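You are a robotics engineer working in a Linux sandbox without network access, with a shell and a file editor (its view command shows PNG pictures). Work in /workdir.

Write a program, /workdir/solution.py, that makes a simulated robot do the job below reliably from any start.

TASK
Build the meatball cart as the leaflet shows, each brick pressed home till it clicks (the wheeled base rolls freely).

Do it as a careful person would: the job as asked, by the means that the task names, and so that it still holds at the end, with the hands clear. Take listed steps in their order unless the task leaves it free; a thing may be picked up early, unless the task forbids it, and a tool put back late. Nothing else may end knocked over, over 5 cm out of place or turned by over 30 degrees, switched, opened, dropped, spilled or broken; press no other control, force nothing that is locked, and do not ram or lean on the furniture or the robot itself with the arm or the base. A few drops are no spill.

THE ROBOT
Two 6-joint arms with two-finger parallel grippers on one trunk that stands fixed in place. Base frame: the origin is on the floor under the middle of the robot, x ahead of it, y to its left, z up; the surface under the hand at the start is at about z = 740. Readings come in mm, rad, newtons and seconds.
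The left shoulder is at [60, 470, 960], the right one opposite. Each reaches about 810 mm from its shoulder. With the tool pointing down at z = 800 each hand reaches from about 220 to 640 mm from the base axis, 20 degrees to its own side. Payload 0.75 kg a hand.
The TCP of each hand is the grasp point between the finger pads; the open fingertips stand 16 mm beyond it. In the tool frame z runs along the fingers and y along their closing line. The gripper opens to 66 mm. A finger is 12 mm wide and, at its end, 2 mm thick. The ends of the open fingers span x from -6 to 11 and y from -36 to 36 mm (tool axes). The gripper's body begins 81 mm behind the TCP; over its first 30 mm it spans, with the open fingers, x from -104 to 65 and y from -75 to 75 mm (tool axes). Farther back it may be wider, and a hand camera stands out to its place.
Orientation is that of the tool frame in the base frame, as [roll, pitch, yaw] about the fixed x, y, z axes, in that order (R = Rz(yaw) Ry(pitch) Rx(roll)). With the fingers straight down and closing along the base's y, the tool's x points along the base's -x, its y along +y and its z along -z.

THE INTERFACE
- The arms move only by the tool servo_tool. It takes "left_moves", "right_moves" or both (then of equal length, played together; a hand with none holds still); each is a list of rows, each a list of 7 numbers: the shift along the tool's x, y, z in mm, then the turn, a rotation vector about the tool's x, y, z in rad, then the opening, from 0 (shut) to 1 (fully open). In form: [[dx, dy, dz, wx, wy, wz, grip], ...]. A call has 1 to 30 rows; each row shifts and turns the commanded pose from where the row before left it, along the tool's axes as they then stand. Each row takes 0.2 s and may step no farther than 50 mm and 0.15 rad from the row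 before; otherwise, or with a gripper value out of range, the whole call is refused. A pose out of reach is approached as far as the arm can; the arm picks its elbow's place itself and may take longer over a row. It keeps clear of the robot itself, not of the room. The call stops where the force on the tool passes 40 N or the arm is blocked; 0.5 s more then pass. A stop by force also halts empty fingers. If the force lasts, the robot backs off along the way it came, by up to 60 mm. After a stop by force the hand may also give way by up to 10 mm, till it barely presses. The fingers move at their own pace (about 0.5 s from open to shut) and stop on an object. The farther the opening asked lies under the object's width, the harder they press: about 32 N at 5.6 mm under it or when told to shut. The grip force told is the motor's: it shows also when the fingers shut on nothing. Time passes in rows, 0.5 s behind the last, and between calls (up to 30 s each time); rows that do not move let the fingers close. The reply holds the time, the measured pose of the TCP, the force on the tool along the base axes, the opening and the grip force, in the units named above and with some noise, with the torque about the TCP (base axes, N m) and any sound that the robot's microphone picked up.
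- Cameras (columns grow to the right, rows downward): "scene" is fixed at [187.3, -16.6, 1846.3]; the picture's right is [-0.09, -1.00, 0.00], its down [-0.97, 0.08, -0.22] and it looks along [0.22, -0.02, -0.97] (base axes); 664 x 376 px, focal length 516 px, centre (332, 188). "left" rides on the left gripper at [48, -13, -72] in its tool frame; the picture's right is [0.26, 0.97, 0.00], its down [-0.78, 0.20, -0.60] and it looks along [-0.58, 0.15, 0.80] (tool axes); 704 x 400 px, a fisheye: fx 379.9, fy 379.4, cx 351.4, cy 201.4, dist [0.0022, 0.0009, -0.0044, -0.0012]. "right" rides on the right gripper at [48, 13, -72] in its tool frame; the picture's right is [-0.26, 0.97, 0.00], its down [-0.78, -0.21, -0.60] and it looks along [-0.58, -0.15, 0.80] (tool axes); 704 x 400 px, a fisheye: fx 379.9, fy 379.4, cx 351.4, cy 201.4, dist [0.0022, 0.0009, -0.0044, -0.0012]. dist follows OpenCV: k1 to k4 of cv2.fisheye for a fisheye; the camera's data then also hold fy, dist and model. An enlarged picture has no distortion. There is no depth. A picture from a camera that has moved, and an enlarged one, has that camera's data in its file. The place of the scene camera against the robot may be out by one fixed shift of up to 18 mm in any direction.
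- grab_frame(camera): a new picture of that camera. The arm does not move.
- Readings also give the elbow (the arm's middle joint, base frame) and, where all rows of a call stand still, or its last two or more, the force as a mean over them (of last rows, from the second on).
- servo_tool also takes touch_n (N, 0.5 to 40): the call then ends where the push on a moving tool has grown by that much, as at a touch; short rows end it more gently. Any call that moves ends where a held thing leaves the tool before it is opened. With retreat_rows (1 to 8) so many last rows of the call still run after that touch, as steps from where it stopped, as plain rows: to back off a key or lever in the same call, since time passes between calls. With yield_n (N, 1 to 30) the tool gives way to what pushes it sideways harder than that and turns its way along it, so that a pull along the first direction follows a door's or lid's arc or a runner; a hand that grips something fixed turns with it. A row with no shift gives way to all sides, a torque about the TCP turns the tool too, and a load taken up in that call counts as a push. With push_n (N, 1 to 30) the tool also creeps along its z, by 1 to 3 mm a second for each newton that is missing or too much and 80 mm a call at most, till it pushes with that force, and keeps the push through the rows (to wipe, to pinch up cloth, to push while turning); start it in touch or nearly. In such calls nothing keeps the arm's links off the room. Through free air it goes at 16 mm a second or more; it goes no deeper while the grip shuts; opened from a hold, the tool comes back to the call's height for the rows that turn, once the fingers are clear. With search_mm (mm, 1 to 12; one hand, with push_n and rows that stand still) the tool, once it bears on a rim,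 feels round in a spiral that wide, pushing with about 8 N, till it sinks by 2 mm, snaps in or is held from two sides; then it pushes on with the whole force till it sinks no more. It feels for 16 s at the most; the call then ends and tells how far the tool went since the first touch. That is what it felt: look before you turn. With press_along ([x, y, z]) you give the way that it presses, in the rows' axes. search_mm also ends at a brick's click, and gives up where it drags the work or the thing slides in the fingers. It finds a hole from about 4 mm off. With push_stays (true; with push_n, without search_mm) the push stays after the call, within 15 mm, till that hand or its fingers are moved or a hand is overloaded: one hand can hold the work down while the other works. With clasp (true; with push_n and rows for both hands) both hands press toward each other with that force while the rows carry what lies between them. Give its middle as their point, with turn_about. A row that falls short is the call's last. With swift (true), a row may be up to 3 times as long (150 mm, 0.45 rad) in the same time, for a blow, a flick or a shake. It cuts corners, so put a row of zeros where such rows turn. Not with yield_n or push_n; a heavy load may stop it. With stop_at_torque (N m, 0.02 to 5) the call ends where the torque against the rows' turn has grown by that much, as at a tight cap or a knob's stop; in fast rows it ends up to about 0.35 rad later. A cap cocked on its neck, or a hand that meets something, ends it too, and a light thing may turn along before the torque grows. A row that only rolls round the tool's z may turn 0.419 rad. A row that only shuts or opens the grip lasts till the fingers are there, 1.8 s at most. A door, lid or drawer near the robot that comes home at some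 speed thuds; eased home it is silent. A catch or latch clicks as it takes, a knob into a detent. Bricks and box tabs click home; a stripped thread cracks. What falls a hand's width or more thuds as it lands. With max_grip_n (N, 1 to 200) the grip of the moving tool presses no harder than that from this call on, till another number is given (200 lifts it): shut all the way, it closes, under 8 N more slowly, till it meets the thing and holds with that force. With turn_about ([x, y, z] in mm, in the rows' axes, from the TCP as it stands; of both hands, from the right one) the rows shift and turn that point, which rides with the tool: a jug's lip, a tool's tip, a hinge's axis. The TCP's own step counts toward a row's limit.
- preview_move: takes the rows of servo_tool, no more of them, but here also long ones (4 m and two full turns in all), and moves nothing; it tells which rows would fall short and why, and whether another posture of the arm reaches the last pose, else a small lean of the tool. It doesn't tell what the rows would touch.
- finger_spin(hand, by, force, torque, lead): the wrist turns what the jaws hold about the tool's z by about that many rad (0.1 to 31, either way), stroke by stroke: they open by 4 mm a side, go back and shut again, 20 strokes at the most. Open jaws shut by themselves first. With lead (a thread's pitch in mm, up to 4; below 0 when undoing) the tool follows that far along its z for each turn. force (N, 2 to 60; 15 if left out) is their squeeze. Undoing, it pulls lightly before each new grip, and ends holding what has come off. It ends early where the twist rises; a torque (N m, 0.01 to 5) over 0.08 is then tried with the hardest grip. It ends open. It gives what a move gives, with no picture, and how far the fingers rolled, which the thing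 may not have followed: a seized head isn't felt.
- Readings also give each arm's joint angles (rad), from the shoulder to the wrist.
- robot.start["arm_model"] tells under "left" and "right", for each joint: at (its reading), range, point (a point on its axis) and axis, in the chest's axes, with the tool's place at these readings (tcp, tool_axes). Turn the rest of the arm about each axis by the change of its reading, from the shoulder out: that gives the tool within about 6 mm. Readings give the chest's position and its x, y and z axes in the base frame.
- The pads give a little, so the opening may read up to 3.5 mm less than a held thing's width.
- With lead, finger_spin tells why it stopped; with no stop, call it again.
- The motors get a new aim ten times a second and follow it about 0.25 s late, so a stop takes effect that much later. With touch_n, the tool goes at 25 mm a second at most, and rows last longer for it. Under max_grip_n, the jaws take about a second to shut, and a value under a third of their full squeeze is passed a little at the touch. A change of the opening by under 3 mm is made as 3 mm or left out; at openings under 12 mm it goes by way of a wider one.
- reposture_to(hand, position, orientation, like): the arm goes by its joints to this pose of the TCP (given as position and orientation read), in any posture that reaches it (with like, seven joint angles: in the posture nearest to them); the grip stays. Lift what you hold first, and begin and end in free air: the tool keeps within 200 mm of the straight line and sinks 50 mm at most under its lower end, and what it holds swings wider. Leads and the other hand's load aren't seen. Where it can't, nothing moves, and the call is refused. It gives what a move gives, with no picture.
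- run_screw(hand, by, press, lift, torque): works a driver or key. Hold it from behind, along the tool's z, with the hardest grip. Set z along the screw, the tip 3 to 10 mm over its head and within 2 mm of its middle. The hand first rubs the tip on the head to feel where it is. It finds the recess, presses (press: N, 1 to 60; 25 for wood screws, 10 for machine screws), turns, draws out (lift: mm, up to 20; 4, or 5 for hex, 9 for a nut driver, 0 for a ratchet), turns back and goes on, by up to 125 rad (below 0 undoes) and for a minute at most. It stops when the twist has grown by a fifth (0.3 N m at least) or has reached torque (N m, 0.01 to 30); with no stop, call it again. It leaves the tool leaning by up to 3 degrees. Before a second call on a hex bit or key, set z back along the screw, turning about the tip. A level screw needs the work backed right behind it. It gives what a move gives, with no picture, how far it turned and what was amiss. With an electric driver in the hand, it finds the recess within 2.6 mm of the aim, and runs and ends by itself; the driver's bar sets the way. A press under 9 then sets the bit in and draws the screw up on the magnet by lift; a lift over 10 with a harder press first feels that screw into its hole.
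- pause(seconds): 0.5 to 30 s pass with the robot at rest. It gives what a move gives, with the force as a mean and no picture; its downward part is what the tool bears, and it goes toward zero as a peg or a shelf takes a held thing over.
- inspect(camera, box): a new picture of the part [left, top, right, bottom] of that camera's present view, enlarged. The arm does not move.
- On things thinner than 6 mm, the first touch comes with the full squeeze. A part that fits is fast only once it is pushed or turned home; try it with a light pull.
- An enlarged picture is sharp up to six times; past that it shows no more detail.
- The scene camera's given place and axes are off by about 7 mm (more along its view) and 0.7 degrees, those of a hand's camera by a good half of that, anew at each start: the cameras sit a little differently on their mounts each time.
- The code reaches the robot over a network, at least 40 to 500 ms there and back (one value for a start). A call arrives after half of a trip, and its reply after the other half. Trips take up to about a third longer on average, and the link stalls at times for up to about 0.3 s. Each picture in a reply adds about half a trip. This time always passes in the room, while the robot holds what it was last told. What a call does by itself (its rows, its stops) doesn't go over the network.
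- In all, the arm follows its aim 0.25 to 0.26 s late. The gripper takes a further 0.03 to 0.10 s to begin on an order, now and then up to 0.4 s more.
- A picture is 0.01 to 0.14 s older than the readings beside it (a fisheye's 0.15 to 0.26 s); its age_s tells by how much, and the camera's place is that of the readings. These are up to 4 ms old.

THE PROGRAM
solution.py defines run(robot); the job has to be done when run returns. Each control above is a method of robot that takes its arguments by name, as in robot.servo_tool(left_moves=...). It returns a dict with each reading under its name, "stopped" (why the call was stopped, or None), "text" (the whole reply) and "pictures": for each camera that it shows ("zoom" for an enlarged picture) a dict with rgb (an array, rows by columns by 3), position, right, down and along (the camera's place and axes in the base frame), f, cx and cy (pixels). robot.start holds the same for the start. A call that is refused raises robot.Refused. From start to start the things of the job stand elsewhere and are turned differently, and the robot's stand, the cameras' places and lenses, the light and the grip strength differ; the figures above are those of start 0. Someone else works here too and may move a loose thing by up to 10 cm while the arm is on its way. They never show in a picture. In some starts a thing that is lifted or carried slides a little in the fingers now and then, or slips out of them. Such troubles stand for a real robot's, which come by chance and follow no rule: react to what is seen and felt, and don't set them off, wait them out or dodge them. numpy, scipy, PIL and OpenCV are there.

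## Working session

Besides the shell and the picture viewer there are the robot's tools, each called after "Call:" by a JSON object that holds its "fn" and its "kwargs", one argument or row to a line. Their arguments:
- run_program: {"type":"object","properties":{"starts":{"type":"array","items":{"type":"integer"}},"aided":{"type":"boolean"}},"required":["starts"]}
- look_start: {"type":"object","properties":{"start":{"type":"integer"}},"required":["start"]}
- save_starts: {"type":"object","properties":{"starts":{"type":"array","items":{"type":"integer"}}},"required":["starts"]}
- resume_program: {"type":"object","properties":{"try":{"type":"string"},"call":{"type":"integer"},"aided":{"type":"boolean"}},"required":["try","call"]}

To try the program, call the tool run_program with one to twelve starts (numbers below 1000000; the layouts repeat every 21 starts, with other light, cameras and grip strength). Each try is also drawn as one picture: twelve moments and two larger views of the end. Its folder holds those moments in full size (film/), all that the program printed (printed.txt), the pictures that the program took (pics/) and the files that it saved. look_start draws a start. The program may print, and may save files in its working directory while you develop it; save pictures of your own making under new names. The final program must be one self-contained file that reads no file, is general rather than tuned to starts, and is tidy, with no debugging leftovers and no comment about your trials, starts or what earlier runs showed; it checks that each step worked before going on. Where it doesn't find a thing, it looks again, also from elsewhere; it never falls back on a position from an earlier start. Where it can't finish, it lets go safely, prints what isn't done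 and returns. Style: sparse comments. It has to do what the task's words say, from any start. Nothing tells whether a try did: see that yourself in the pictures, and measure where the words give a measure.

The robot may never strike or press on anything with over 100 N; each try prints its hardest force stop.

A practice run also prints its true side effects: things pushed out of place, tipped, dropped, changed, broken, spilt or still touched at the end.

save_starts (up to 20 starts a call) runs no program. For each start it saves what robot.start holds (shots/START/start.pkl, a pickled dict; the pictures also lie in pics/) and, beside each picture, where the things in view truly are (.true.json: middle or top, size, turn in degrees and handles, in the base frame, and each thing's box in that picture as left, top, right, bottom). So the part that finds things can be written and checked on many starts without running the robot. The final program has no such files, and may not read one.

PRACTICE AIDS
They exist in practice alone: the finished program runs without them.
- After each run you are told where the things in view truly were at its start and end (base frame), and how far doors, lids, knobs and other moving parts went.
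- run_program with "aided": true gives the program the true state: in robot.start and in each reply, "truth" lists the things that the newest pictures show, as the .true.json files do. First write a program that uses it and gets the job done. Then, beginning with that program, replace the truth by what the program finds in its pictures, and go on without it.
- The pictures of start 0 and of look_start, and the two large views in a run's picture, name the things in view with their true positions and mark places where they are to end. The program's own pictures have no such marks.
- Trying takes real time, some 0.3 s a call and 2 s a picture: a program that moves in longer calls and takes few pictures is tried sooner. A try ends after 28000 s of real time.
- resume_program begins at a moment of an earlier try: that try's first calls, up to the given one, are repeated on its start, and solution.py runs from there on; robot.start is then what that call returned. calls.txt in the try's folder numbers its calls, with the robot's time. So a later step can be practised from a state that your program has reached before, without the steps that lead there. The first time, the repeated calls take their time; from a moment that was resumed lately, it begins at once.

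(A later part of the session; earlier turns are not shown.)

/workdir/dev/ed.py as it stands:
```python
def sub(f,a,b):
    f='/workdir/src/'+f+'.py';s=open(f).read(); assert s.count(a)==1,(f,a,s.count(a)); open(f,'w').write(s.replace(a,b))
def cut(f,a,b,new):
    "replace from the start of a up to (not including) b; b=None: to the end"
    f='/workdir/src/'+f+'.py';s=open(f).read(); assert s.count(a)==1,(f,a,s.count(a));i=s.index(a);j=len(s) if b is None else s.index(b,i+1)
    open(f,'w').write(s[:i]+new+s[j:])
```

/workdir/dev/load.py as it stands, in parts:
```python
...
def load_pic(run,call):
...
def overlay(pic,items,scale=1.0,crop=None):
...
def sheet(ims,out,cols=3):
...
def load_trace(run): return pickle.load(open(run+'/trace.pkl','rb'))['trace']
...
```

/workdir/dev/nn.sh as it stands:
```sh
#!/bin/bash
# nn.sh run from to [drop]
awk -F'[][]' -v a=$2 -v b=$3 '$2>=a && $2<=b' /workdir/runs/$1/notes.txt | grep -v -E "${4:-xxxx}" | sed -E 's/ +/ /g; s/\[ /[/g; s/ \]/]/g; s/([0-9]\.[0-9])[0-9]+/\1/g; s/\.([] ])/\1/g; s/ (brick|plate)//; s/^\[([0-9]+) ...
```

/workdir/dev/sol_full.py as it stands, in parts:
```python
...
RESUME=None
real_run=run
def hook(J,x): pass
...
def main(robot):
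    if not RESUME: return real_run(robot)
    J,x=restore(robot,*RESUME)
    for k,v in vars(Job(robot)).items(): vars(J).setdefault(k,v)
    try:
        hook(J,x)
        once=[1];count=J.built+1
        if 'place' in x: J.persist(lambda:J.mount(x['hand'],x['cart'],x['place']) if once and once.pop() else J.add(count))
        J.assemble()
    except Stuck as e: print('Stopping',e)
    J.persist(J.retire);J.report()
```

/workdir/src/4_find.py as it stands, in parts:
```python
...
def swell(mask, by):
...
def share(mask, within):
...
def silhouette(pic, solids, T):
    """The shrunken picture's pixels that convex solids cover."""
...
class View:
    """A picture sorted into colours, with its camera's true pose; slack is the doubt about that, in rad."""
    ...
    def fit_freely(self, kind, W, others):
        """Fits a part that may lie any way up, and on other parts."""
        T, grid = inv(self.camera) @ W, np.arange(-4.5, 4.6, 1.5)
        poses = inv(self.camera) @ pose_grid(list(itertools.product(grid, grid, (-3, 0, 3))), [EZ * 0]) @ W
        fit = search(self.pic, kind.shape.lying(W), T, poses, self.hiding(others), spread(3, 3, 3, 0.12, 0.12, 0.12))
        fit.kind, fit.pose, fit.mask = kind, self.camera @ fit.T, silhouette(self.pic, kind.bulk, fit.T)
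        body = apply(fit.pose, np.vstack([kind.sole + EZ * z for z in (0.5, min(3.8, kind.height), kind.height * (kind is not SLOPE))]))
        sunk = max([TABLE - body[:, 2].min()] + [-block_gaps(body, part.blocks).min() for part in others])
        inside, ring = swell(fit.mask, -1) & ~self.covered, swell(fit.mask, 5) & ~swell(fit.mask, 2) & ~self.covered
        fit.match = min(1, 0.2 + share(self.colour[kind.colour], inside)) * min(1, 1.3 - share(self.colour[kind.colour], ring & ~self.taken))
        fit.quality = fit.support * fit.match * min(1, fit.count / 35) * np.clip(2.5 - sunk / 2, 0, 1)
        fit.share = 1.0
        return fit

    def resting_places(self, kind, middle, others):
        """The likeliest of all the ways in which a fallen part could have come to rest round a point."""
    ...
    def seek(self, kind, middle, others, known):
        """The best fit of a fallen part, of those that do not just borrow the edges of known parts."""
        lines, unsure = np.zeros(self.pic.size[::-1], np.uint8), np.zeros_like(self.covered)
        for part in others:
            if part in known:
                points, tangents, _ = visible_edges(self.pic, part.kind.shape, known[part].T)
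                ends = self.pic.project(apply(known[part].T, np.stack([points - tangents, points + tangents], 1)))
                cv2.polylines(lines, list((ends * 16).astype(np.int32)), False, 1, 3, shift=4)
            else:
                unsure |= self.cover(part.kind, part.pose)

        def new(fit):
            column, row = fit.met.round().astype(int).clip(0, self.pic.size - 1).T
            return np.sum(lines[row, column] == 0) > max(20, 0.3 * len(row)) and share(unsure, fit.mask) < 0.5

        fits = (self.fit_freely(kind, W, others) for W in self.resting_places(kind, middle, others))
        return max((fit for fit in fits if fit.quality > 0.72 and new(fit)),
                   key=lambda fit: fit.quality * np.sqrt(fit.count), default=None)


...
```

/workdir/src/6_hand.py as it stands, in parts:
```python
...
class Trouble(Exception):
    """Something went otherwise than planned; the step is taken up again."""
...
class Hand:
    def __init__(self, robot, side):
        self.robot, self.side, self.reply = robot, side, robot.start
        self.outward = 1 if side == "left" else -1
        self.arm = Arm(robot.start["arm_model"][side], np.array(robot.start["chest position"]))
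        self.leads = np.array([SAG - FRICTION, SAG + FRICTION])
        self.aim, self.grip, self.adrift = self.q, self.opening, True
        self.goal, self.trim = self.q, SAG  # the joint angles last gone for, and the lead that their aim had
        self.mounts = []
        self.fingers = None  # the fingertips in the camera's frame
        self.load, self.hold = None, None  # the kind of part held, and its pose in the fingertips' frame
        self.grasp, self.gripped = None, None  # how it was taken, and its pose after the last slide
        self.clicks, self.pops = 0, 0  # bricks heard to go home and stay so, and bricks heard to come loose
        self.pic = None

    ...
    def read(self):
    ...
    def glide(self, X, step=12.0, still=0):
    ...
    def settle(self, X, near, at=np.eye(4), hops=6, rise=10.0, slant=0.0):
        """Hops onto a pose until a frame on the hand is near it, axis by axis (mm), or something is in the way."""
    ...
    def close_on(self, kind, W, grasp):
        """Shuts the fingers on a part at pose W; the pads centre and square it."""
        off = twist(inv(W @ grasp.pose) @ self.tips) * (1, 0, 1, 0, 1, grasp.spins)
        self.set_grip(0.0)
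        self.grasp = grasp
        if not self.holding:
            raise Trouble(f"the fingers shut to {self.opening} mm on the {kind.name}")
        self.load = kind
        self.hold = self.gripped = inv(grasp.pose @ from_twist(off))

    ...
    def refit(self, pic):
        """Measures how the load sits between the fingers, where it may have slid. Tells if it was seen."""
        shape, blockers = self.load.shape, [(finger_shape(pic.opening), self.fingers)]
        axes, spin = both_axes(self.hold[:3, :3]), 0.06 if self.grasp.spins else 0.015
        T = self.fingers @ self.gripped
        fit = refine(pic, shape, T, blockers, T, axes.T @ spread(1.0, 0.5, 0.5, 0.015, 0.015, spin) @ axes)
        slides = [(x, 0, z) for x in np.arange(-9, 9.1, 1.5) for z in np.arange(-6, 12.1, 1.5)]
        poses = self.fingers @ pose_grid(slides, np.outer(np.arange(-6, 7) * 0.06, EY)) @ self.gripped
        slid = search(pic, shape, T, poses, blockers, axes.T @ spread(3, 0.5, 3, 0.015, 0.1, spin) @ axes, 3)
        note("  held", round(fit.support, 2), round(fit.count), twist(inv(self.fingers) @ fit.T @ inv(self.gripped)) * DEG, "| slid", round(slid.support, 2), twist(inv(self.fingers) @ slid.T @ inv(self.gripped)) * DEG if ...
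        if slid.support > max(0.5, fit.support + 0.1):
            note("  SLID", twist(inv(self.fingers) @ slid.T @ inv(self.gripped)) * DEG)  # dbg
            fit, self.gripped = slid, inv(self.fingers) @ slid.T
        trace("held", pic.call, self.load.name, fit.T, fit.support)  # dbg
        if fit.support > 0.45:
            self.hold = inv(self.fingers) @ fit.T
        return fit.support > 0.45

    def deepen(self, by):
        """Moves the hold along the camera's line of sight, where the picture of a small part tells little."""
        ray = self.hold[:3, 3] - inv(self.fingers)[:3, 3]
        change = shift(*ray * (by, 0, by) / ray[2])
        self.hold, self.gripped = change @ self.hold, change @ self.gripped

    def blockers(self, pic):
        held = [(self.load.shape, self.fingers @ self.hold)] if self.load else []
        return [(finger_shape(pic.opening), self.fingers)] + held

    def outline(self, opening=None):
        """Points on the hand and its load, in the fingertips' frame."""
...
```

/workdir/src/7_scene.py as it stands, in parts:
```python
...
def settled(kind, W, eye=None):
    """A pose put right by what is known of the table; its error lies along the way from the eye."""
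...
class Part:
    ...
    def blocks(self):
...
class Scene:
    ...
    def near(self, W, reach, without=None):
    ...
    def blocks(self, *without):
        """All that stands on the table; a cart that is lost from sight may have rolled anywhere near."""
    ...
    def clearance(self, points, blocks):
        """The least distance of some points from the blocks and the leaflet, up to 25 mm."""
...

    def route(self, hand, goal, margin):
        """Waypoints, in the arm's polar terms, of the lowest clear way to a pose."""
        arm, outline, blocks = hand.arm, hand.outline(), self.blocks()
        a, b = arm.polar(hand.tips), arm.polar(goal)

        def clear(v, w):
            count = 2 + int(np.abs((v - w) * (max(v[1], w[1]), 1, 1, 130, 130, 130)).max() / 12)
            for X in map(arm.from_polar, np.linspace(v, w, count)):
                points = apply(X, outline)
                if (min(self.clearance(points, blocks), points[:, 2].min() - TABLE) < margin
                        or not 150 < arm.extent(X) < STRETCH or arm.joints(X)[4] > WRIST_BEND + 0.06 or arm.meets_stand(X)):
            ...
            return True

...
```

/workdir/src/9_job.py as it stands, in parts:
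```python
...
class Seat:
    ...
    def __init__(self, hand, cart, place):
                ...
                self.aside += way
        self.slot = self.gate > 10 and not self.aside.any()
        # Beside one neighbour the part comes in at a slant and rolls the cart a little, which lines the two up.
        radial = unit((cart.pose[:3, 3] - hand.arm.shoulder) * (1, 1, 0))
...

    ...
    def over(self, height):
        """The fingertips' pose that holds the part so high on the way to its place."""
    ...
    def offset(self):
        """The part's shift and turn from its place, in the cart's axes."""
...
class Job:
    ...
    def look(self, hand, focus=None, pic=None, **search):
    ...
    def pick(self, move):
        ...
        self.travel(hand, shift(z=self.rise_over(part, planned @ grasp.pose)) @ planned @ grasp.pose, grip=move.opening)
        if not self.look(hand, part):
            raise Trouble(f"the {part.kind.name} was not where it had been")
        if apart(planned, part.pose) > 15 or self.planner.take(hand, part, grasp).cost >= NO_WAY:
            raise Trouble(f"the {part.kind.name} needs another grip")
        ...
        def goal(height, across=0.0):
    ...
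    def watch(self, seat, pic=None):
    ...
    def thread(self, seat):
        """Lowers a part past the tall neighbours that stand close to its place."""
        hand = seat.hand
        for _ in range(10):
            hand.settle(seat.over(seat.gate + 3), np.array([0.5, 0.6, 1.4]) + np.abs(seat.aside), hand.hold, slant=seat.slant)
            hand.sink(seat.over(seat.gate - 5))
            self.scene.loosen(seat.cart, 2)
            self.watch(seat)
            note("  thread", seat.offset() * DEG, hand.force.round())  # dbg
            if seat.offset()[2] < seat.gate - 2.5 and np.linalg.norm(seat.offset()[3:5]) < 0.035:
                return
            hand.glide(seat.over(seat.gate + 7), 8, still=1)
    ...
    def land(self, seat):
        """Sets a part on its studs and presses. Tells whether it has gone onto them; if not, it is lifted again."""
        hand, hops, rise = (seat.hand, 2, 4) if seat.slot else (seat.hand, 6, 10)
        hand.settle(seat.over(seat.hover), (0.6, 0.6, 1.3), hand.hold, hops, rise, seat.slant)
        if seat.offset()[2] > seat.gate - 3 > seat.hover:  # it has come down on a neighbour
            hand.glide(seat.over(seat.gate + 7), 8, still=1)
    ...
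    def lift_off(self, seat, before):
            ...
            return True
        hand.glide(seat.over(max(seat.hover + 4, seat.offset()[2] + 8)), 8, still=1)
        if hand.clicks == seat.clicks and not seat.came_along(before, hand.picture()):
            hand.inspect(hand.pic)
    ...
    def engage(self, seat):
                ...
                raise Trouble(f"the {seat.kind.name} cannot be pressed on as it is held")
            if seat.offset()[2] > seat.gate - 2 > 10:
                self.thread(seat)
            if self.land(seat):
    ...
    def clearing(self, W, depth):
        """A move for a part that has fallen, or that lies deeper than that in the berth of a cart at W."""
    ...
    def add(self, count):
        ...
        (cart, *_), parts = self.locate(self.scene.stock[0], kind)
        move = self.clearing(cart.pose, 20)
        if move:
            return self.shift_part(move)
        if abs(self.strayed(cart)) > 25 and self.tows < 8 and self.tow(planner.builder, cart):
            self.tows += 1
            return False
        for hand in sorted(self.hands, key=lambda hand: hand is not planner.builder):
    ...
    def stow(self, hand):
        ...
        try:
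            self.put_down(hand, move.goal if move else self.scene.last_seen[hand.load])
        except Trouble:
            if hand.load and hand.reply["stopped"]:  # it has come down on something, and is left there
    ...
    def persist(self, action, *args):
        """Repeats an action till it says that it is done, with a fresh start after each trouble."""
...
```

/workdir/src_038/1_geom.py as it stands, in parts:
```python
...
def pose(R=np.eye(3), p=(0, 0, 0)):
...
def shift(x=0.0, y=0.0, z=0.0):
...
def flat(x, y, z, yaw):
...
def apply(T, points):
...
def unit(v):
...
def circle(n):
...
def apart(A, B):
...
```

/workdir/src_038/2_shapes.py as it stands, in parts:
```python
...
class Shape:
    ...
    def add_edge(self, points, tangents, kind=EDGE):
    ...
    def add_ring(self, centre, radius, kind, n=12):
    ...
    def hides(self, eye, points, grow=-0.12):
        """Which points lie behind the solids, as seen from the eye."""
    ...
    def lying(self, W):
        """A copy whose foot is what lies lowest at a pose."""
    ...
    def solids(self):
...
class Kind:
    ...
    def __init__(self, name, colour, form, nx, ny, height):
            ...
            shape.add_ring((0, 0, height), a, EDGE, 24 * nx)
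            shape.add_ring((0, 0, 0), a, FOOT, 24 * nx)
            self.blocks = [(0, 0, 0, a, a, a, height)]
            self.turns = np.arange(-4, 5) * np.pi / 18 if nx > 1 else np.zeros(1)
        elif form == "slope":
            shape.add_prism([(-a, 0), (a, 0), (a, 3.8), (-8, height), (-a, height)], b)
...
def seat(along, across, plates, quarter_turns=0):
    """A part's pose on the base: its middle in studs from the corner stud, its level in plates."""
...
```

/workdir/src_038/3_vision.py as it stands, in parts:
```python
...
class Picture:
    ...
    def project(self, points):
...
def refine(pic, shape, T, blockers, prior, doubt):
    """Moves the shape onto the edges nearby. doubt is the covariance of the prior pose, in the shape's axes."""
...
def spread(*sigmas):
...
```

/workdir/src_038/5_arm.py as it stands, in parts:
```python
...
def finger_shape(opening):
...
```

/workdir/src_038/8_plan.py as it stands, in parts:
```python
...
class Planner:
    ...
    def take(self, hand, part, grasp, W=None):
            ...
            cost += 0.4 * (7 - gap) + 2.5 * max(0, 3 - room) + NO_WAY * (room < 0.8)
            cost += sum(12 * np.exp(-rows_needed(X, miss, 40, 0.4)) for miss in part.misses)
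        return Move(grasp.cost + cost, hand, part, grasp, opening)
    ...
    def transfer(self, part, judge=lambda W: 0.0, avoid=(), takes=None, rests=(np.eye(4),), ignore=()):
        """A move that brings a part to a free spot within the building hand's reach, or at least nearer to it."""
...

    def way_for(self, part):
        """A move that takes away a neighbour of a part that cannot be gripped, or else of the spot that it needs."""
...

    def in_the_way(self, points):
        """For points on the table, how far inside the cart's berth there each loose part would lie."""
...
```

```bash
cd /workdir && cat > /tmp/e.py <<'EOF'
exec(open('/workdir/dev/ed.py').read())
sub('2_shapes','''            shape.add_ring((0, 0, 0), a, FOOT, 24 * nx)
''','''            shape.add_ring((0, 0, 0), a, FOOT, 24 * nx)
            if nx == 1:  # the hollow of its underside
                shape.add_edge(STUD_R * circle(16), np.cross(circle(16), EZ), HOLE)
''')
sub('6_hand','''            self.hold = inv(self.fingers) @ fit.T
        return fit.support > 0.45
''','''            self.hold = inv(self.fingers) @ fit.T
            if self.load.nx == 1 and unit(fit.T[:3, 3]) @ fit.T[:3, 2] < -0.5:
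                self.check_stud(pic, fit, blockers)
        return fit.support > 0.45

    def check_stud(self, pic, fit, blockers):
        """A 1x1 round brick that has fallen may have been stood up on its stud."""
        shape, doubt = self.load.shape.lying(pose(DOWN)), spread(1, 1, 1, 0.02, 0.02, 0.02)
        starts = [shift(*unit(fit.T[:3, 3]) * depth) @ fit.T @ pose(DOWN, BRICK * EZ) for depth in (-3, 0, 3)]
        other = max((refine(pic, shape, T, blockers, T, doubt) for T in starts), key=lambda each: each.support)
        if other.support > fit.support + 0.11:
            self.hold = self.gripped = inv(self.fingers) @ other.T
            raise Trouble(f"the {self.load.name} is upside down")
''')
sub('6_hand','''        self.load = kind
''','''        self.load, self.taken = kind, self.tips
''')
sub('6_hand','''        self.grasp, self.gripped = None, None  # how it was taken, and its pose after the last slide
''','''        self.grasp, self.taken = None, None  # how and where it was taken
        self.gripped = None  # its pose after the last slide
''')
sub('9_job','self.scene.last_seen[hand.load])\n','hand.taken @ hand.hold)\n')
sub('4_find','''        fit.quality = fit.support * fit.match * min(1, fit.count / 35)''','''        studs = silhouette(self.pic, kind.shape.solids(), fit.T) & ~swell(fit.mask, 1) & ~self.covered
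        if studs.sum() > 15:  # they tell the top of a part on its side from its bottom
            fit.match *= min(1, 0.65 + 0.6 * share(self.colour[kind.colour], studs))
        fit.quality = fit.support * fit.match * min(1, fit.count / 35)''')
# retries keep the trim, and stay under the neighbour's top
sub('9_job','''        hand.glide(seat.over(max(seat.hover + 4, seat.offset()[2] + 8)), 8, still=1)
''','''        trim = hand.trim  # it holds for the next landing too
        hand.glide(seat.over(max(seat.hover + 4, seat.offset()[2] + 8)), 8, still=1)
        hand.trim = trim
''')
sub('9_job','''        hand, hops, rise = (seat.hand, 2, 4) if seat.slot else (seat.hand, 6, 10)
        hand.settle(seat.over(seat.hover), (0.6, 0.6, 1.3), hand.hold, hops, rise, seat.slant)
''','''        hand = seat.hand
        hand.settle(seat.over(seat.hover), (0.6, 0.6, 1.3), hand.hold, seat.hops, seat.rise, seat.slant)
''')
sub('9_job','''        self.slot = self.gate > 10 and not self.aside.any()
''','''        self.hops, self.rise = (6, 10) if self.gate < 10 or self.aside[0] else (6, 6) if self.aside[1] else (2, 4)
''')
sub('9_job','''            if seat.offset()[2] > seat.gate - 2 > 10:
''','''            if abs(self.strayed(seat.cart) - strayed) > 45:
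                raise Trouble("the cart is rolling away")
            if seat.offset()[2] > seat.gate - 2 > 10:
''')
sub('9_job','''        self.watch(seat)
        for _ in range(16):
''','''        self.watch(seat)
        strayed = self.strayed(seat.cart)
        for _ in range(16):
''')
# hidden parts
sub('7_scene','''    def route(self, hand, goal, margin):''','''    def hides(self, part, eye, W=None):
        """Whether other parts stand between an eye and a part."""
        middle = apply(part.pose if W is None else W, EZ * part.kind.height * 0.7)
        return self.clearance(np.linspace(middle, eye, 20), self.blocks(part)) < 1

    def route(self, hand, goal, margin):''')
sub('8_plan','''            cost += sum(12 *''','''            cost += 8 * self.scene.hides(part, (X @ inv(hand.fingers))[:3, 3] + 10 * EZ, W)
            cost += sum(12 *''')
sub('9_job','''                if not self.look(hand, part):
                    break
                hand.settle(goal(above, across)''','''                seen, eye = self.look(hand, part), (hand.tips @ inv(hand.fingers))[:3, 3]
                if not seen and not (part in self.scene.parts and self.scene.hides(part, eye)):
                    break
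                hand.settle(goal(above, across)''')
cut('8_plan','    def way_for(self, part):','    def in_the_way','''    def thin_out(self, part, W):
        """A move that takes away a loose part, other than this one, from near a place."""
        neighbours = sorted(self.scene.near(W, 150, part), key=lambda other: apart(other.pose, W))
        return next(filter(None, (self.transfer(other, avoid=[W]) for other in neighbours if other.kind.form != "base")), None)

    def way_for(self, part):
        """A move that takes away a neighbour of a part that cannot be gripped, or else of the spot that it needs."""
        loose = [other for other in self.scene.parts if other is not part and other.kind.form != "base"]
        wish = self.transfer(part, ignore=loose) if part.kind.form != "base" else None
        return self.thin_out(part, wish.goal if wish else part.pose)

''')
sub('9_job','''        move = self.clearing(cart.pose, 20)
        if move:
''','''        move = self.clearing(cart.pose, 20)
        if not move and min(len(part.misses) for part in parts) >= 4:
            del parts[0].misses[0]
            move = planner.thin_out(parts[0], parts[0].pose)
        if move:
''')
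EOF
python3 /tmp/e.py && python3 dev/build.py && grep -n "seat.slot\|\.misses" src/*.py | cut -c1-150
cat > /tmp/t.py <<'EOF'
exec(open('/workdir/dev/load.py').read())
d='/workdir/runs/041_start34';TR=load_trace(d)
ims=[]
for c in (510,593):
    t=[t for t in TR if t[0]=='track' and t[2]==c and t[3]==CHILLI.name][0]
    ct=[t for t in TR if t[0]=='track' and t[2]==c and isinstance(t[3],str) and t[3]!=CHILLI.name][0]
    pic=load_pic(d,c);bl=[(finger_shape(65.9),t[10][0][1])]
    view=View(pic,flat(0,0,TABLE,0)@inv(ct[4]),0.01,bl,0.);W=view.camera@t[4];W=settled(CHILLI,shift(z=TABLE+1-apply(W,CHILLI.corners)[:,2].min())@W);view.camera=W@inv(t[4])
    for A in (W,W@pose(DOWN,BRICK*EZ)):
        f=view.fit_freely(CHILLI,A,[]);print(c,np.round([f.support,f.match,f.count,f.quality],2))
        u,v=(pic.project(apply(f.T,EZ*10))*3).astype(int);ims.append(overlay(pic,[(CHILLI.shape,f.T)],3)[v-150:v+150,u-150:u+150])
    f=view.seek(CHILLI,W[:3,3],[],{});print('  seek',f and (f.quality,f.pose[:3,2]@W[:3,2]))
sheet(ims,'/tmp/s.png',4)
EOF
python3 /tmp/t.py
```

```text
undefined: set()
unused: [] []
2383 lines, longest 148
src/7_scene.py:36:        self.misses = []  # the hand's poses at which taking it failed
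src/8_plan.py:137:            cost += sum(12 * np.exp(-rows_needed(X, miss, 40, 0.4)) for miss in part.misses)
src/9_job.py:31:        self.misses, self.bias = [], np.zeros(3)
src/9_job.py:98:            self.misses.append(((offset[:3] - self.bias) * (1, 1, 0)).clip(-1.8, 1.8))
src/9_job.py:99:            self.bias = -np.sum(self.misses[-4:], 0) / (len(self.misses[-4:]) + 1)
src/9_job.py:239:        part.misses.append(planned @ grasp.pose)
src/9_job.py:542:                                  if (part.astray or by > depth) and len(part.misses) < 4)), None)
src/9_job.py:559:        if not move and min(len(part.misses) for part in parts) >= 4:
src/9_job.py:560:            del parts[0].misses[0]
510 [ 0.67  0.65 44.09  0.43]
510 [ 0.68  1.   41.45  0.68]
  seek None
593 [ 0.71  0.65 50.71  0.46]
593 [ 0.8   1.   52.54  0.8 ]
  seek (0.7972057676863714, -0.9993250693246584)
```

View /tmp/s.png

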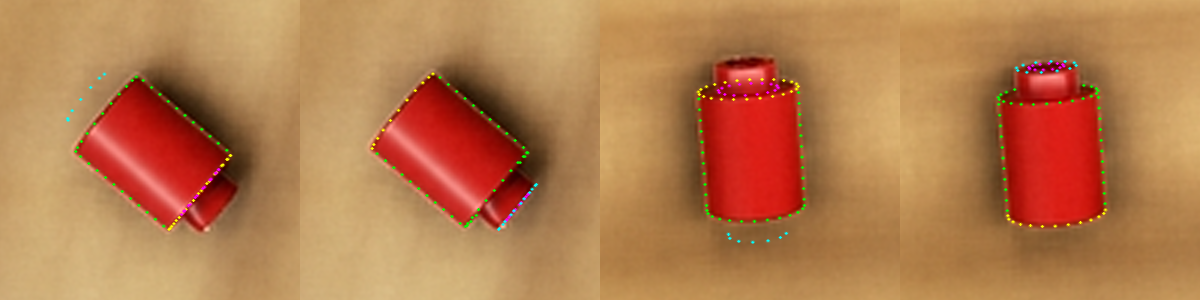

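```bash
cd /workdir && cat > /tmp/e.py <<'EOF'
exec(open('/workdir/dev/ed.py').read())
sub('4_find','''        fits = (self.fit_freely(kind, W, others) for W in self.resting_places(kind, middle, others))
        return max((fit for fit in fits if fit.quality > 0.72 and new(fit)),
                   key=lambda fit: fit.quality * np.sqrt(fit.count), default=None)''','''        def good(fit):
            alone = share(self.colour["wood"], swell(fit.mask, 7) & ~swell(fit.mask, 3)) > 0.75 and fit.match > 0.95
            return fit.quality > (0.6 if alone else 0.72) and new(fit)

        fits = (self.fit_freely(kind, W, others) for W in self.resting_places(kind, middle, others))
        return max(filter(good, fits), key=lambda fit: fit.quality * np.sqrt(fit.count), default=None)''')
EOF
python3 /tmp/e.py; python3 /tmp/t.py; ls runs/041_start33/*.pkl runs/041_start34/*.pkl | sed 's/.*start//' | tr '\n' ' '
cat > /tmp/p.py <<'EOF'
s=open('/workdir/dev/sol_full.py').read()
s=s.replace("    for k,v in vars(Job(robot)).items(): vars(J).setdefault(k,v)\n","    N=Job(robot)\n    for a,b in zip([J,*J.hands],[N,*N.hands]):\n        for k,v in vars(b).items(): vars(a).setdefault(k,v)\n    for h in J.hands: h.taken=h.tips if h.taken is None else h.taken\n    if UPTO: LEAFLET_=LEAFLET[:];J.assemble=lambda:[J.persist(J.add,c) for c in range(J.built+1,UPTO+1)]\n").replace("real_run=run","UPTO=None\nreal_run=run").replace("LEAFLET_=LEAFLET[:];","")
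open('/workdir/dev/sol_full.py','w').write(s)
EOF
python3 /tmp/p.py
cat > dev/res.sh <<'EOF'
#!/bin/bash
# res.sh [run call [upto]]
if [ -n "$1" ]; then sed "s/^RESUME=None/RESUME=('$1',$2)/; s/^UPTO=None/UPTO=${3:-None}/" /workdir/dev/sol_full.py > /workdir/solution.py; else cp /workdir/dev/sol_full.py /workdir/solution.py; fi
python3 -c "exec(open('/workdir/solution.py').read())"
EOF
grep -n "checkpoint" src/9_job.py; bash dev/res.sh 041_start34 545 12
```

```text
510 [ 0.67  0.65 44.09  0.43]
510 [ 0.68  1.   41.45  0.68]
  seek (0.7089939808864764, -0.9999649168168426)
593 [ 0.71  0.65 50.71  0.46]
593 [ 0.8   1.   52.54  0.8 ]
  seek (0.7972057676863714, -0.9993250693246584)
33/ck_107.pkl 33/ck_137.pkl 33/ck_159.pkl 33/ck_186.pkl 33/ck_194.pkl 33/ck_212.pkl 33/ck_234.pkl 33/ck_253.pkl 33/ck_261.pkl 33/ck_293.pkl 33/ck_315.pkl 33/ck_351.pkl 33/ck_385.pkl 33/ck_410.pkl 33/ck_427.pkl 33/ck_448.pkl 33/ck_476.pkl 33/ck_498.pkl 33/ck_511.pkl 33/ck_536.pkl 33/ck_554.pkl 33/ck_84.pkl 33/trace.pkl 34/ck_1008.pkl 34/ck_114.pkl 34/ck_1271.pkl 34/ck_132.pkl 34/ck_156.pkl 34/ck_172.pkl 34/ck_178.pkl 34/ck_196.pkl 34/ck_203.pkl 34/ck_219.pkl 34/ck_225.pkl 34/ck_258.pkl 34/ck_278.pkl 34/ck_311.pkl 34/ck_333.pkl 34/ck_350.pkl 34/ck_371.pkl 34/ck_386.pkl 34/ck_408.pkl 34/ck_428.pkl 34/ck_437.pkl 34/ck_457.pkl 34/ck_464.pkl 34/ck_545.pkl 34/ck_59.pkl 34/ck_625.pkl 34/ck_850.pkl 34/trace.pkl 490:        checkpoint(self, locals())  # dbg
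645:            checkpoint(self)  # dbg
```

Call:
{"fn": "resume_program", "kwargs": {
  "try": "041_start34",
  "call": 545
}}

```text
start 34: the program crashed; ended at 1051 s after 0 calls; force stops 0; side effects: gerobak is still touched; picture: runs/042_start34/film.png
truly, at the start (base frame, mm): dark grey wheeled base middle [515.0, 428.0, 758.0], turned 73.0 degrees; blue two-by-four brick middle [545.0, -125.0, 752.0], turned 69.0 degrees; blue two-by-four brick middle [233.0, 517.0, 752.0], turned 65.0 degrees; white one-by-four brick middle [340.0, 474.0, 752.0], turned -177.0 degrees; light green round brick middle [290.0, 23.0, 752.0], turned 78.0 degrees; yellow three-by-four building plate middle [310.0, -260.0, 745.0], turned -77.0 degrees; yellow three-by-four building plate middle [346.0, 254.0, 745.0], turned 30.0 degrees; grey round brick middle [562.0, 8.0, 752.0], turned -149.0 degrees; black two-by-two building plate middle [328.0, -419.0, 745.0], turned -90.0 degrees; orange two-by-two brick middle [242.0, 413.0, 752.0], turned -40.0 degrees; white round brick middle [495.0, -246.0, 752.0], turned 35.0 degrees; red round brick middle [339.0, 82.0, 752.0], turned -98.0 degrees; brown round brick middle [407.0, 187.0, 752.0], turned 71.0 degrees; white one-by-four window frame middle [331.0, 325.0, 761.0], turned -15.0 degrees; white one-by-four window frame middle [325.0, 169.0, 761.0], turned -177.0 degrees; red two-by-eight building plate middle [418.0, 83.0, 745.0], turned 81.0 degrees
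truly, at the end (base frame, mm): dark grey wheeled base middle [485.0, 494.0, 758.0], turned -20.0 degrees; blue two-by-four brick middle [440.0, 510.0, 784.0], turned -109.0 degrees; blue two-by-four brick middle [530.0, 478.0, 784.0], turned 70.0 degrees; white one-by-four brick middle [477.0, 471.0, 784.0], turned 160.0 degrees; light green round brick middle [490.0, 509.0, 784.0], turned 160.0 degrees; yellow three-by-four building plate middle [523.0, 481.0, 796.0], turned 70.0 degrees; yellow three-by-four building plate middle [447.0, 507.0, 797.0], turned -110.0 degrees; grey round brick middle [490.0, 509.0, 803.0], turned 160.0 degrees; black two-by-two building plate middle [490.0, 509.0, 816.0], turned -20.0 degrees; orange two-by-two brick middle [455.0, 505.0, 809.0], turned -20.0 degrees; white round brick middle [510.0, 468.0, 809.0], turned -109.0 degrees; red round brick middle [485.0, 347.0, 773.0], turned 120.0 degrees; brown round brick middle [407.0, 187.0, 752.0], turned 71.0 degrees; white one-by-four window frame middle [331.0, 325.0, 761.0], turned -15.0 degrees; white one-by-four window frame middle [325.0, 169.0, 761.0], turned -177.0 degrees; red two-by-eight building plate middle [418.0, 83.0, 745.0], turned 81.0 degrees
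Traceback (most recent call last):
  File "solution.py", line 8, in run
    try: main(Counted(robot))
         ~~~~^^^^^^^^^^^^^^^^
  File "solution.py", line 21, in main
    if 'place' in x: J.persist(lambda:J.mount(x['hand'],x['cart'],x['place']) if once and once.pop() else J.add(count))
                     ~~~~~~~~~^^^^^^^^^^^^^^^^^^^^^^^^^^^^^^^^^^^^^^^^^^^^^^^^^^^^^^^^^^^^^^^^^^^^^^^^^^^^^^^^^^^^^^^^^
  File "/workdir/src/9_job.py", line 629, in persist
    if action(*args):
       ~~~~~~^^^^^^^
  File "solution.py", line 21, in <lambda>
    if 'place' in x: J.persist(lambda:J.mount(x['hand'],x['cart'],x['place']) if once and once.pop() else J.add(count))
                                      ~~~~~~~^^^^^^^^^^^^^^^^^^^^^^^^^^^^^^^^
  File "/workdir/src/9_job.py", line 490, in mount
    checkpoint(self, locals())  # dbg
    ~~~~~~~~~~^^^^^^^^^^^^^^^^
  File "<string>", line 73, in checkpoint
AttributeError: Can't get local object 'main.<locals>.<lambda>'
```

```bash
cd /workdir && sed -i '/if UPTO: J.assemble/d; s/^        J.assemble()/        [J.persist(J.add,c) for c in range(J.built+1,UPTO+1)] if UPTO else J.assemble()/' dev/sol_full.py && bash dev/res.sh 041_start34 545 12
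```

```text
(no output)
```

Call:
{"fn": "resume_program", "kwargs": {
  "try": "041_start34",
  "call": 545
}}

```text
start 34: the program ran to its end; ended at 1426 s after 203 calls; force stops 0; side effects: none; picture: runs/043_start34/film.png
truly, at the start (base frame, mm): dark grey wheeled base middle [515.0, 428.0, 758.0], turned 73.0 degrees; blue two-by-four brick middle [545.0, -125.0, 752.0], turned 69.0 degrees; blue two-by-four brick middle [233.0, 517.0, 752.0], turned 65.0 degrees; white one-by-four brick middle [340.0, 474.0, 752.0], turned -177.0 degrees; light green round brick middle [290.0, 23.0, 752.0], turned 78.0 degrees; yellow three-by-four building plate middle [310.0, -260.0, 745.0], turned -77.0 degrees; yellow three-by-four building plate middle [346.0, 254.0, 745.0], turned 30.0 degrees; grey round brick middle [562.0, 8.0, 752.0], turned -149.0 degrees; black two-by-two building plate middle [328.0, -419.0, 745.0], turned -90.0 degrees; orange two-by-two brick middle [242.0, 413.0, 752.0], turned -40.0 degrees; white round brick middle [495.0, -246.0, 752.0], turned 35.0 degrees; red round brick middle [339.0, 82.0, 752.0], turned -98.0 degrees; brown round brick middle [407.0, 187.0, 752.0], turned 71.0 degrees; white one-by-four window frame middle [331.0, 325.0, 761.0], turned -15.0 degrees; white one-by-four window frame middle [325.0, 169.0, 761.0], turned -177.0 degrees; red two-by-eight building plate middle [418.0, 83.0, 745.0], turned 81.0 degrees
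truly, at the end (base frame, mm): dark grey wheeled base middle [470.0, 501.0, 758.0], turned -18.0 degrees; blue two-by-four brick middle [424.0, 516.0, 784.0], turned -108.0 degrees; blue two-by-four brick middle [515.0, 487.0, 784.0], turned 72.0 degrees; white one-by-four brick middle [462.0, 478.0, 784.0], turned 162.0 degrees; light green round brick middle [474.0, 517.0, 784.0], turned 162.0 degrees; yellow three-by-four building plate middle [508.0, 489.0, 796.0], turned 72.0 degrees; yellow three-by-four building plate middle [431.0, 514.0, 797.0], turned -108.0 degrees; grey round brick middle [474.0, 517.0, 803.0], turned 162.0 degrees; black two-by-two building plate middle [474.0, 517.0, 816.0], turned -18.0 degrees; orange two-by-two brick middle [439.0, 511.0, 809.0], turned -18.0 degrees; white round brick middle [495.0, 476.0, 809.0], turned -108.0 degrees; red round brick middle [439.0, 486.0, 809.0], turned 5.0 degrees; brown round brick middle [500.0, 517.0, 809.0], turned 104.0 degrees; white one-by-four window frame middle [331.0, 325.0, 761.0], turned -15.0 degrees; white one-by-four window frame middle [325.0, 169.0, 761.0], turned -177.0 degrees; red two-by-eight building plate middle [418.0, 83.0, 745.0], turned 81.0 degrees
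Not done: the window frame of step 8.
Not done: the window frame of step 8.
Not done: the red 2x8 plate of step 9.
Not done: the white 2x2 brick of step 10.
Not done: the red sloped brick of step 10.
Not done: the red sloped brick of step 10.
Not done: the yellow round brick of step 11.
```

```bash
cd /workdir && bash dev/nn.sh 043_start34 545 900 "look|along|eased| at " | head -70; bash dev/res.sh 041_start33 554 12
```

```text
545 mount red 1x1 round gate 19.2 [0 -1 0] roll 1.9
547 held 0.4 24 [-0.4 0.8 -0.2 0.4 0.3 -0.0] | slid 0.7 [0.8 0.1 -3.3 0.0 -1.9 -0.0]
547 SLID [0.8 0.1 -3.3 0.0 -1.9 -0.0]
549 held 0.7 37 [-0.0 -0.0 0.0 0.0 0.0 -0.0] | slid 0.7 
554 held 0.7 36 [-0 -0 0.0 -0.0 0.0 -0.0] | slid 0.7 
554 TROUBLE the red 1x1 round is upside down
554 put red 1x1 round [482 347] 3.1
556 held 0.5 26 [0.4 0.1 -0.0 -0.2 0.5 -0.1] | slid 0.9 [1.4 -0.4 -2.0 0.2 1.6 0.0]
556 SLID [1.4 -0.4 -2.0 0.2 1.6 0.0]
557 down [0.2 -0.0 2.9 -0.2 -0.3 -0.0] [2 -0.4 4.4]
561 weak 0.3 1 27
563 weak 0.3 1 16
565 weak 0.1 0.7 9
567 weak 0.1 0.5 10
569 FALLEN 0.6 42 [504 346 747] 1.5
569 pick red 1x1 round left [503 346] cost 12 tilt 1.2 off 0 z 8.7 open 29.6 ASTRAY
573 shut 14.8 32.9
575 held 0.8 36 [-1.5 -0.0 -0.3 -0.0 0.6 -0.0] | slid 0.9 [-1.2 0.0 0.2 -0.0 2.8 -0.6]
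575 put red 1x1 round [510 334] 1.5
577 held 0.8 36 [-1.4 -0.1 -0.3 -0 0.6 0.1] | slid 0.8 
578 down [-4.7 0.5 -1.2 0.2 0.8 -0.1] [-1.7 -0.6 4.4]
582 pick red 1x1 round left [514 334] cost 12 tilt 1.2 off 0 z 8.7 open 29.6 ASTRAY
590 shut 14.8 32.8
592 held 0.8 35 [-0.7 -0.1 -0.2 0 0.5 0.2] | slid 0.9 [-0.4 0.1 0.7 -0.0 3.5 -0.2]
592 put red 1x1 round [520 324] 1.5
594 held 0.8 35 [-0.7 -0.1 -0.2 0 0.5 0.2] | slid 0.9 [-0.4 0.1 0.6 -0.0 3.4 -0.3]
594 SLID [-0.4 0.1 0.6 -0.0 3.4 -0.3]
595 down [-0.3 -0.0 0.4 -0.0 0.2 -0.0] [-0.2 0 12.1]
599 pick red 1x1 round left [520 325] cost 30 tilt -1.0 off 0 z 9.6 open 22.6 ASTRAY
602 weak 0.9 1 26
605 bump [7.7 -4.2 10.1] [-6.8 -1.1 16.5]
610 bump [0.9 -0.5 1.8] [-7.3 -1 15.1]
622 shut 14.4 32.9
624 held 0.9 16 [0.1 0.1 -0.0 0 -0.0 -0.1] | slid 0.0 
624 put red 1x1 round [491 301] 0.1
627 held 0.8 16 [0.1 0.2 -0.1 0.0 -0.0 -0.3] | slid 0.0 
628 down [0.1 -0.2 -0.3 0.3 -0.1 0.1] [-15.9 1.6 12.1]
632 weak 0.8 1 35
632 pick red 1x1 round left [492 304] cost 4 tilt -0.0 off 2 z 9.7 open 29.6 
637 shut 14.1 32.8
639 held 0.8 38 [-0.0 0.0 0.1 0.0 -0.2 0.0] | slid 0.8 
639 mount red 1x1 round gate 19.2 [0 -1 0] roll 1.9
641 held 0.8 36 [0.0 0.0 0.0 -0.2 -0 -0.0] | slid 0.7 
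643 held 0.8 36 [0.1 0.0 0 -0.2 -0.0 -0.0] | slid 0.7 
648 held 0.8 36 [-0.1 -0.2 0.1 0.1 -0.2 -0.0] | slid 0.8 
648 thread [-3.5 -0.5 14.0 -0.2 0.2 0.4] [-8 -1 2]
653 land [1.8 0.1 3.8] 7.9 -> [4.3 0.3 3.3] 17.2 
655 held 0.8 36 [0.0 0.0 -0.0 0.0 -0.1 -0] | slid 0.7 
655 seen [-4.7 0.1 3.7 0.5 -0.2 -0.1] 0.7 250
655 seen [-4.8 0.4 4.4 0.3 -0.2 -0.1] 0.7 251
658 held 0.8 38 [0.0 -0.0 0.1 0.2 -0.1 0] | slid 0.8 
665 land [3.4 -0.1 3.6] 8.4 -> [4.8 -0.0 3.6] 17.0 
667 held 0.8 37 [0.0 -0.0 0.0 -0.0 0.0 -0.0] | slid 0.7 
667 seen [-1.6 0.0 4.2 0.3 -0.6 -0.4] 0.7 246
667 seen [-1.6 0.1 4.3 0.3 -0.6 -0.4] 0.7 244
670 held 0.8 36 [0.0 -0.0 0.0 -0.0 -0.0 -0] | slid 0.8 
677 land [4.0 -0.1 4.3] 7.7 -> [5.9 -0.1 3.7] 15.6 
679 held 0.7 34 [-0.0 -0.1 0.1 0.0 0 0] | slid 0.8 
679 seen [1.7 -0.1 4.2 0.1 -0.5 -0.2] 0.7 257
679 seen [1.7 -0.0 4.3 0.1 -0.5 -0.2] 0.7 256
682 held 0.8 35 [-0.0 -0.0 0.1 0.0 -0.0 0.0] | slid 0.9 [-0.7 0.0 1.0 0.1 -1.3 -0.0]
686 land [2.3 0.2 4.1] 7.4 -> [4.3 0.2 3.7] 17.4 
688 held 0.8 35 [-0.0 -0.0 0.1 0.1 0.0 0] | slid 0.8 
688 seen [1.7 0.6 4.2 0.3 -0.3 -0.2] 0.7 255
688 seen [1.7 0.7 4.3 0.3 -0.3 -0.2] 0.7 257
691 held 0.8 36 [-0.0 -0.1 0.1 0.0 0 0.0] | slid 0.8 
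696 heard click
696 land [2.1 -0.2 2.9] 5.0 -> [3.1 -0.2 -0.6] 13.2 CLICK
697 home [-0.8 -0.0 -0.6] 18.7
705 tow [0 16 76.4] -46.5 [-0.4 0.3 0.3] [3.3 0.5 5.1]
```

```bash
cd /workdir && head -3 solution.py && ls runs | tail -3
```

```text
exec(open('/workdir/dev/load.py').read())
RESUME=('041_start33',554)
UPTO=12
041_start43
042_start34
043_start34
```

Call:
{"fn": "resume_program", "kwargs": {
  "try": "041_start33",
  "call": 554
}}

```text
start 33: the program ran to its end; ended at 1216 s after 180 calls; force stops 1, the hardest at 46 N; side effects: none; picture: runs/044_start33/film.png
truly, at the start (base frame, mm): dark grey wheeled base middle [636.0, 183.0, 758.0], turned 14.0 degrees; blue two-by-four brick middle [376.0, -328.0, 752.0], turned -41.0 degrees; blue two-by-four brick middle [398.0, -25.0, 752.0], turned -168.0 degrees; white one-by-four brick middle [458.0, 100.0, 752.0], turned 144.0 degrees; light green round brick middle [569.0, -290.0, 752.0], turned -165.0 degrees; yellow three-by-four building plate middle [505.0, -510.0, 745.0], turned 3.0 degrees; yellow three-by-four building plate middle [376.0, 249.0, 745.0], turned 176.0 degrees; grey round brick middle [357.0, -108.0, 752.0], turned 85.0 degrees; black two-by-two building plate middle [468.0, -47.0, 745.0], turned 6.0 degrees; orange two-by-two brick middle [567.0, -123.0, 752.0], turned 147.0 degrees; white round brick middle [446.0, -372.0, 752.0], turned 177.0 degrees; red round brick middle [587.0, -48.0, 752.0], turned 9.0 degrees; brown round brick middle [313.0, 45.0, 752.0], turned -152.0 degrees; white one-by-four window frame middle [544.0, -42.0, 761.0], turned -78.0 degrees; white one-by-four window frame middle [456.0, -174.0, 761.0], turned -31.0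 degrees; red two-by-eight building plate middle [569.0, -409.0, 745.0], turned 177.0 degrees
truly, at the end (base frame, mm): dark grey wheeled base middle [504.0, 300.0, 758.0], turned -2.0 degrees; blue two-by-four brick middle [456.0, 302.0, 784.0], turned -92.0 degrees; white one-by-four brick middle [503.0, 276.0, 784.0], turned 178.0 degrees; light green round brick middle [505.0, 316.0, 784.0], turned -92.0 degrees; yellow three-by-four building plate middle [544.0, 299.0, 796.0], turned -92.0 degrees; yellow three-by-four building plate middle [464.0, 302.0, 796.0], turned 88.0 degrees; grey round brick middle [505.0, 316.0, 803.0], turned 88.0 degrees; black two-by-two building plate middle [505.0, 316.0, 816.0], turned 88.0 degrees; orange two-by-two brick middle [472.0, 301.0, 809.0], turned 178.0 degrees; white round brick middle [535.0, 283.0, 809.0], turned 88.0 degrees; red round brick middle [479.0, 277.0, 809.0], turned 74.0 degrees; brown round brick middle [529.0, 323.0, 809.0], turned -86.0 degrees; white one-by-four window frame middle [543.0, -43.0, 761.0], turned -78.0 degrees; white one-by-four window frame middle [456.0, -174.0, 761.0], turned -31.0 degrees; red two-by-eight building plate middle [569.0, -409.0, 745.0], turned 177.0 degrees; red two-by-three sloped brick middle [358.0, 147.0, 752.0], turned -30.0 degrees
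Not done: the window frame of step 8.
Not done: the window frame of step 8.
Not done: the red 2x8 plate of step 9.
Not done: the white 2x2 brick of step 10.
Not done: the red sloped brick of step 10.
Not done: the red sloped brick of step 10.
Not done: the yellow round brick of step 11.
```

```bash
cd /workdir; bash dev/nn.sh 044_start33 554 740 "look|along|eased|held" | head -90
```

```text
554 pick red 1x1 round right [589 -46] cost 25 tilt -0.6 off 2 z 12.7 open 20.6 
558 weak 0.4 0.4 24
562 at [0.1 1.3 1.1] [-6 -5 5]
563 shut 14.4 32.8
565 put red 1x1 round [390 70] 0.0
569 down [-0.6 -1.7 0.4 -0.0 0.3 -0.1] [-6.6 -10.3 4.8]
573 pick red 1x1 round left [390 72] cost 3 tilt -0.0 off 2 z 9.7 open 29.6 
577 at [-3.4 -0.3 -2.6] [-5 6 4]
578 at [-0.3 -0.3 -0.7] [-2 3 4]
579 shut 14.2 33.5
581 mount red 1x1 round gate 19.2 [0 -1 0] roll 1.2
583 SLID [-1.3 0.2 4.3 -0.0 -0.9 0]
585 SLID [-1.5 0.3 2.0 0.4 0.4 0.0]
589 thread [4.3 -1.3 15.4 -0.1 -0.0 0.1] [6 -3 8]
591 bump [3.9 1.0 4.7] [6.4 -3.3 12.9]
593 land [1.2 -5.2 7.4] 12.0 -> [-4.0 3.2 -5.4] 3.6 
600 TROUBLE the red 1x1 round is not seen in the fingers
600 put red 1x1 round [370 230] 0.0
603 down [-0.1 0.4 1.9 0.0 -0.2 0.1] [0.4 -1.7 4.2]
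607 weak 0.2 1.0 16
609 weak 0.3 1.0 21
611 weak 0.2 0.9 15
613 weak 0.3 1.0 21
613 MOVED cart 25
613 found: cart [494 300] -> [469 304] 0.8 613
615 FALLEN
617 FALLEN
619 FALLEN
621 FALLEN 0.6 36 [362 234 747] 1.5
621 pick red 1x1 round left [363 234] cost 9 tilt -0.9 off 0 z 6.2 open 29.6 ASTRAY
624 at [1.4 0.5 -1.4] [-12 8 5]
625 at [-0.3 0.0 -0.0] [-11 8 4]
626 shut 14.5 33.0
628 SLID [3.3 -0.0 -2.6 0.0 2.5 -0.6]
628 put red 1x1 round [450 150] 0.0
630 SLID [-1.9 -0.0 3.2 -0 1.5 0.0]
631 down [0.1 -1.9 -0.2 -0.2 0.0 -0.3] [-7.7 10.6 8.7]
640 tow [0 16 76.4] 41.0 [0.4 -0.2 0.4] [2 -0.2 4]
642 towed [3.6 -0.3 0.4] [-11.8 3.4 6.5]
645 left -2.8
645 pick red 1x1 round left [451 152] cost 3 tilt -0.0 off 2 z 9.7 open 29.6 
648 at [-2.0 -0.3 -0.9] [-1 2 4]
649 at [-1.6 1.4 -2.4] [-5 4 4]
650 at [0.4 0.1 0.0] [-3 2 3]
651 shut 14.4 33.1
653 mount red 1x1 round gate 19.2 [0 -1 0] roll 1.2
660 thread [3.7 0.0 11.6 -0.1 0.1 0.1] [0 -1 2]
666 land [2.3 -0.1 4.3] 9.0 -> [1.7 -0.3 3.9] 16.4 
668 seen [6.0 -0.4 3.7 0.1 -0.2 0.3] 0.7 342
668 seen [6.0 -0.2 4.2 0.2 -0.3 0.3] 0.7 336
675 heard click
675 land [0.8 -0.3 2.4] 7.0 -> [-0.1 -0.2 -0.1] 15.0 CLICK
677 home [-0.6 0.1 -0.5] 21.1
681 pick brown 1x1 round left [315 46] cost 3 tilt -0.0 off 2 z 9.7 open 29.6 
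684 at [-1.5 -0.1 -2.1] [0 -2 4]
685 at [-2.8 -0.4 -1.4] [-2 2 4]
686 at [-2.0 -1.0 -0.5] [-4 7 4]
687 shut 14.4 33.1
689 mount brown 1x1 round gate 19.2 [1 0 0] roll -0.1
691 SLID [-0.9 0.2 3.8 0.1 -0.7 0.0]
698 put brown 1x1 round [390 390] 0.0
701 down [-1.5 -1.0 1.5 -0.0 -0.0 0] [2.2 -0.1 7.8]
705 pick brown 1x1 round left [391 392] cost 3 tilt -0.0 off 2 z 9.7 open 29.6 
708 at [0.6 1.4 -0.9] [4 -1 5]
709 shut 14.4 33.8
711 mount brown 1x1 round gate 19.2 [1 0 0] roll -0.1
721 thread [2.1 -1.9 15.3 0.0 0.1 -0.2] [3 -1 4]
727 heard click
727 land [-0.4 0.0 4.0] 6.0 -> [-2.2 0.2 1.8] 12.8 CLICK
728 home [0.4 0.2 1.6] 16.7
```

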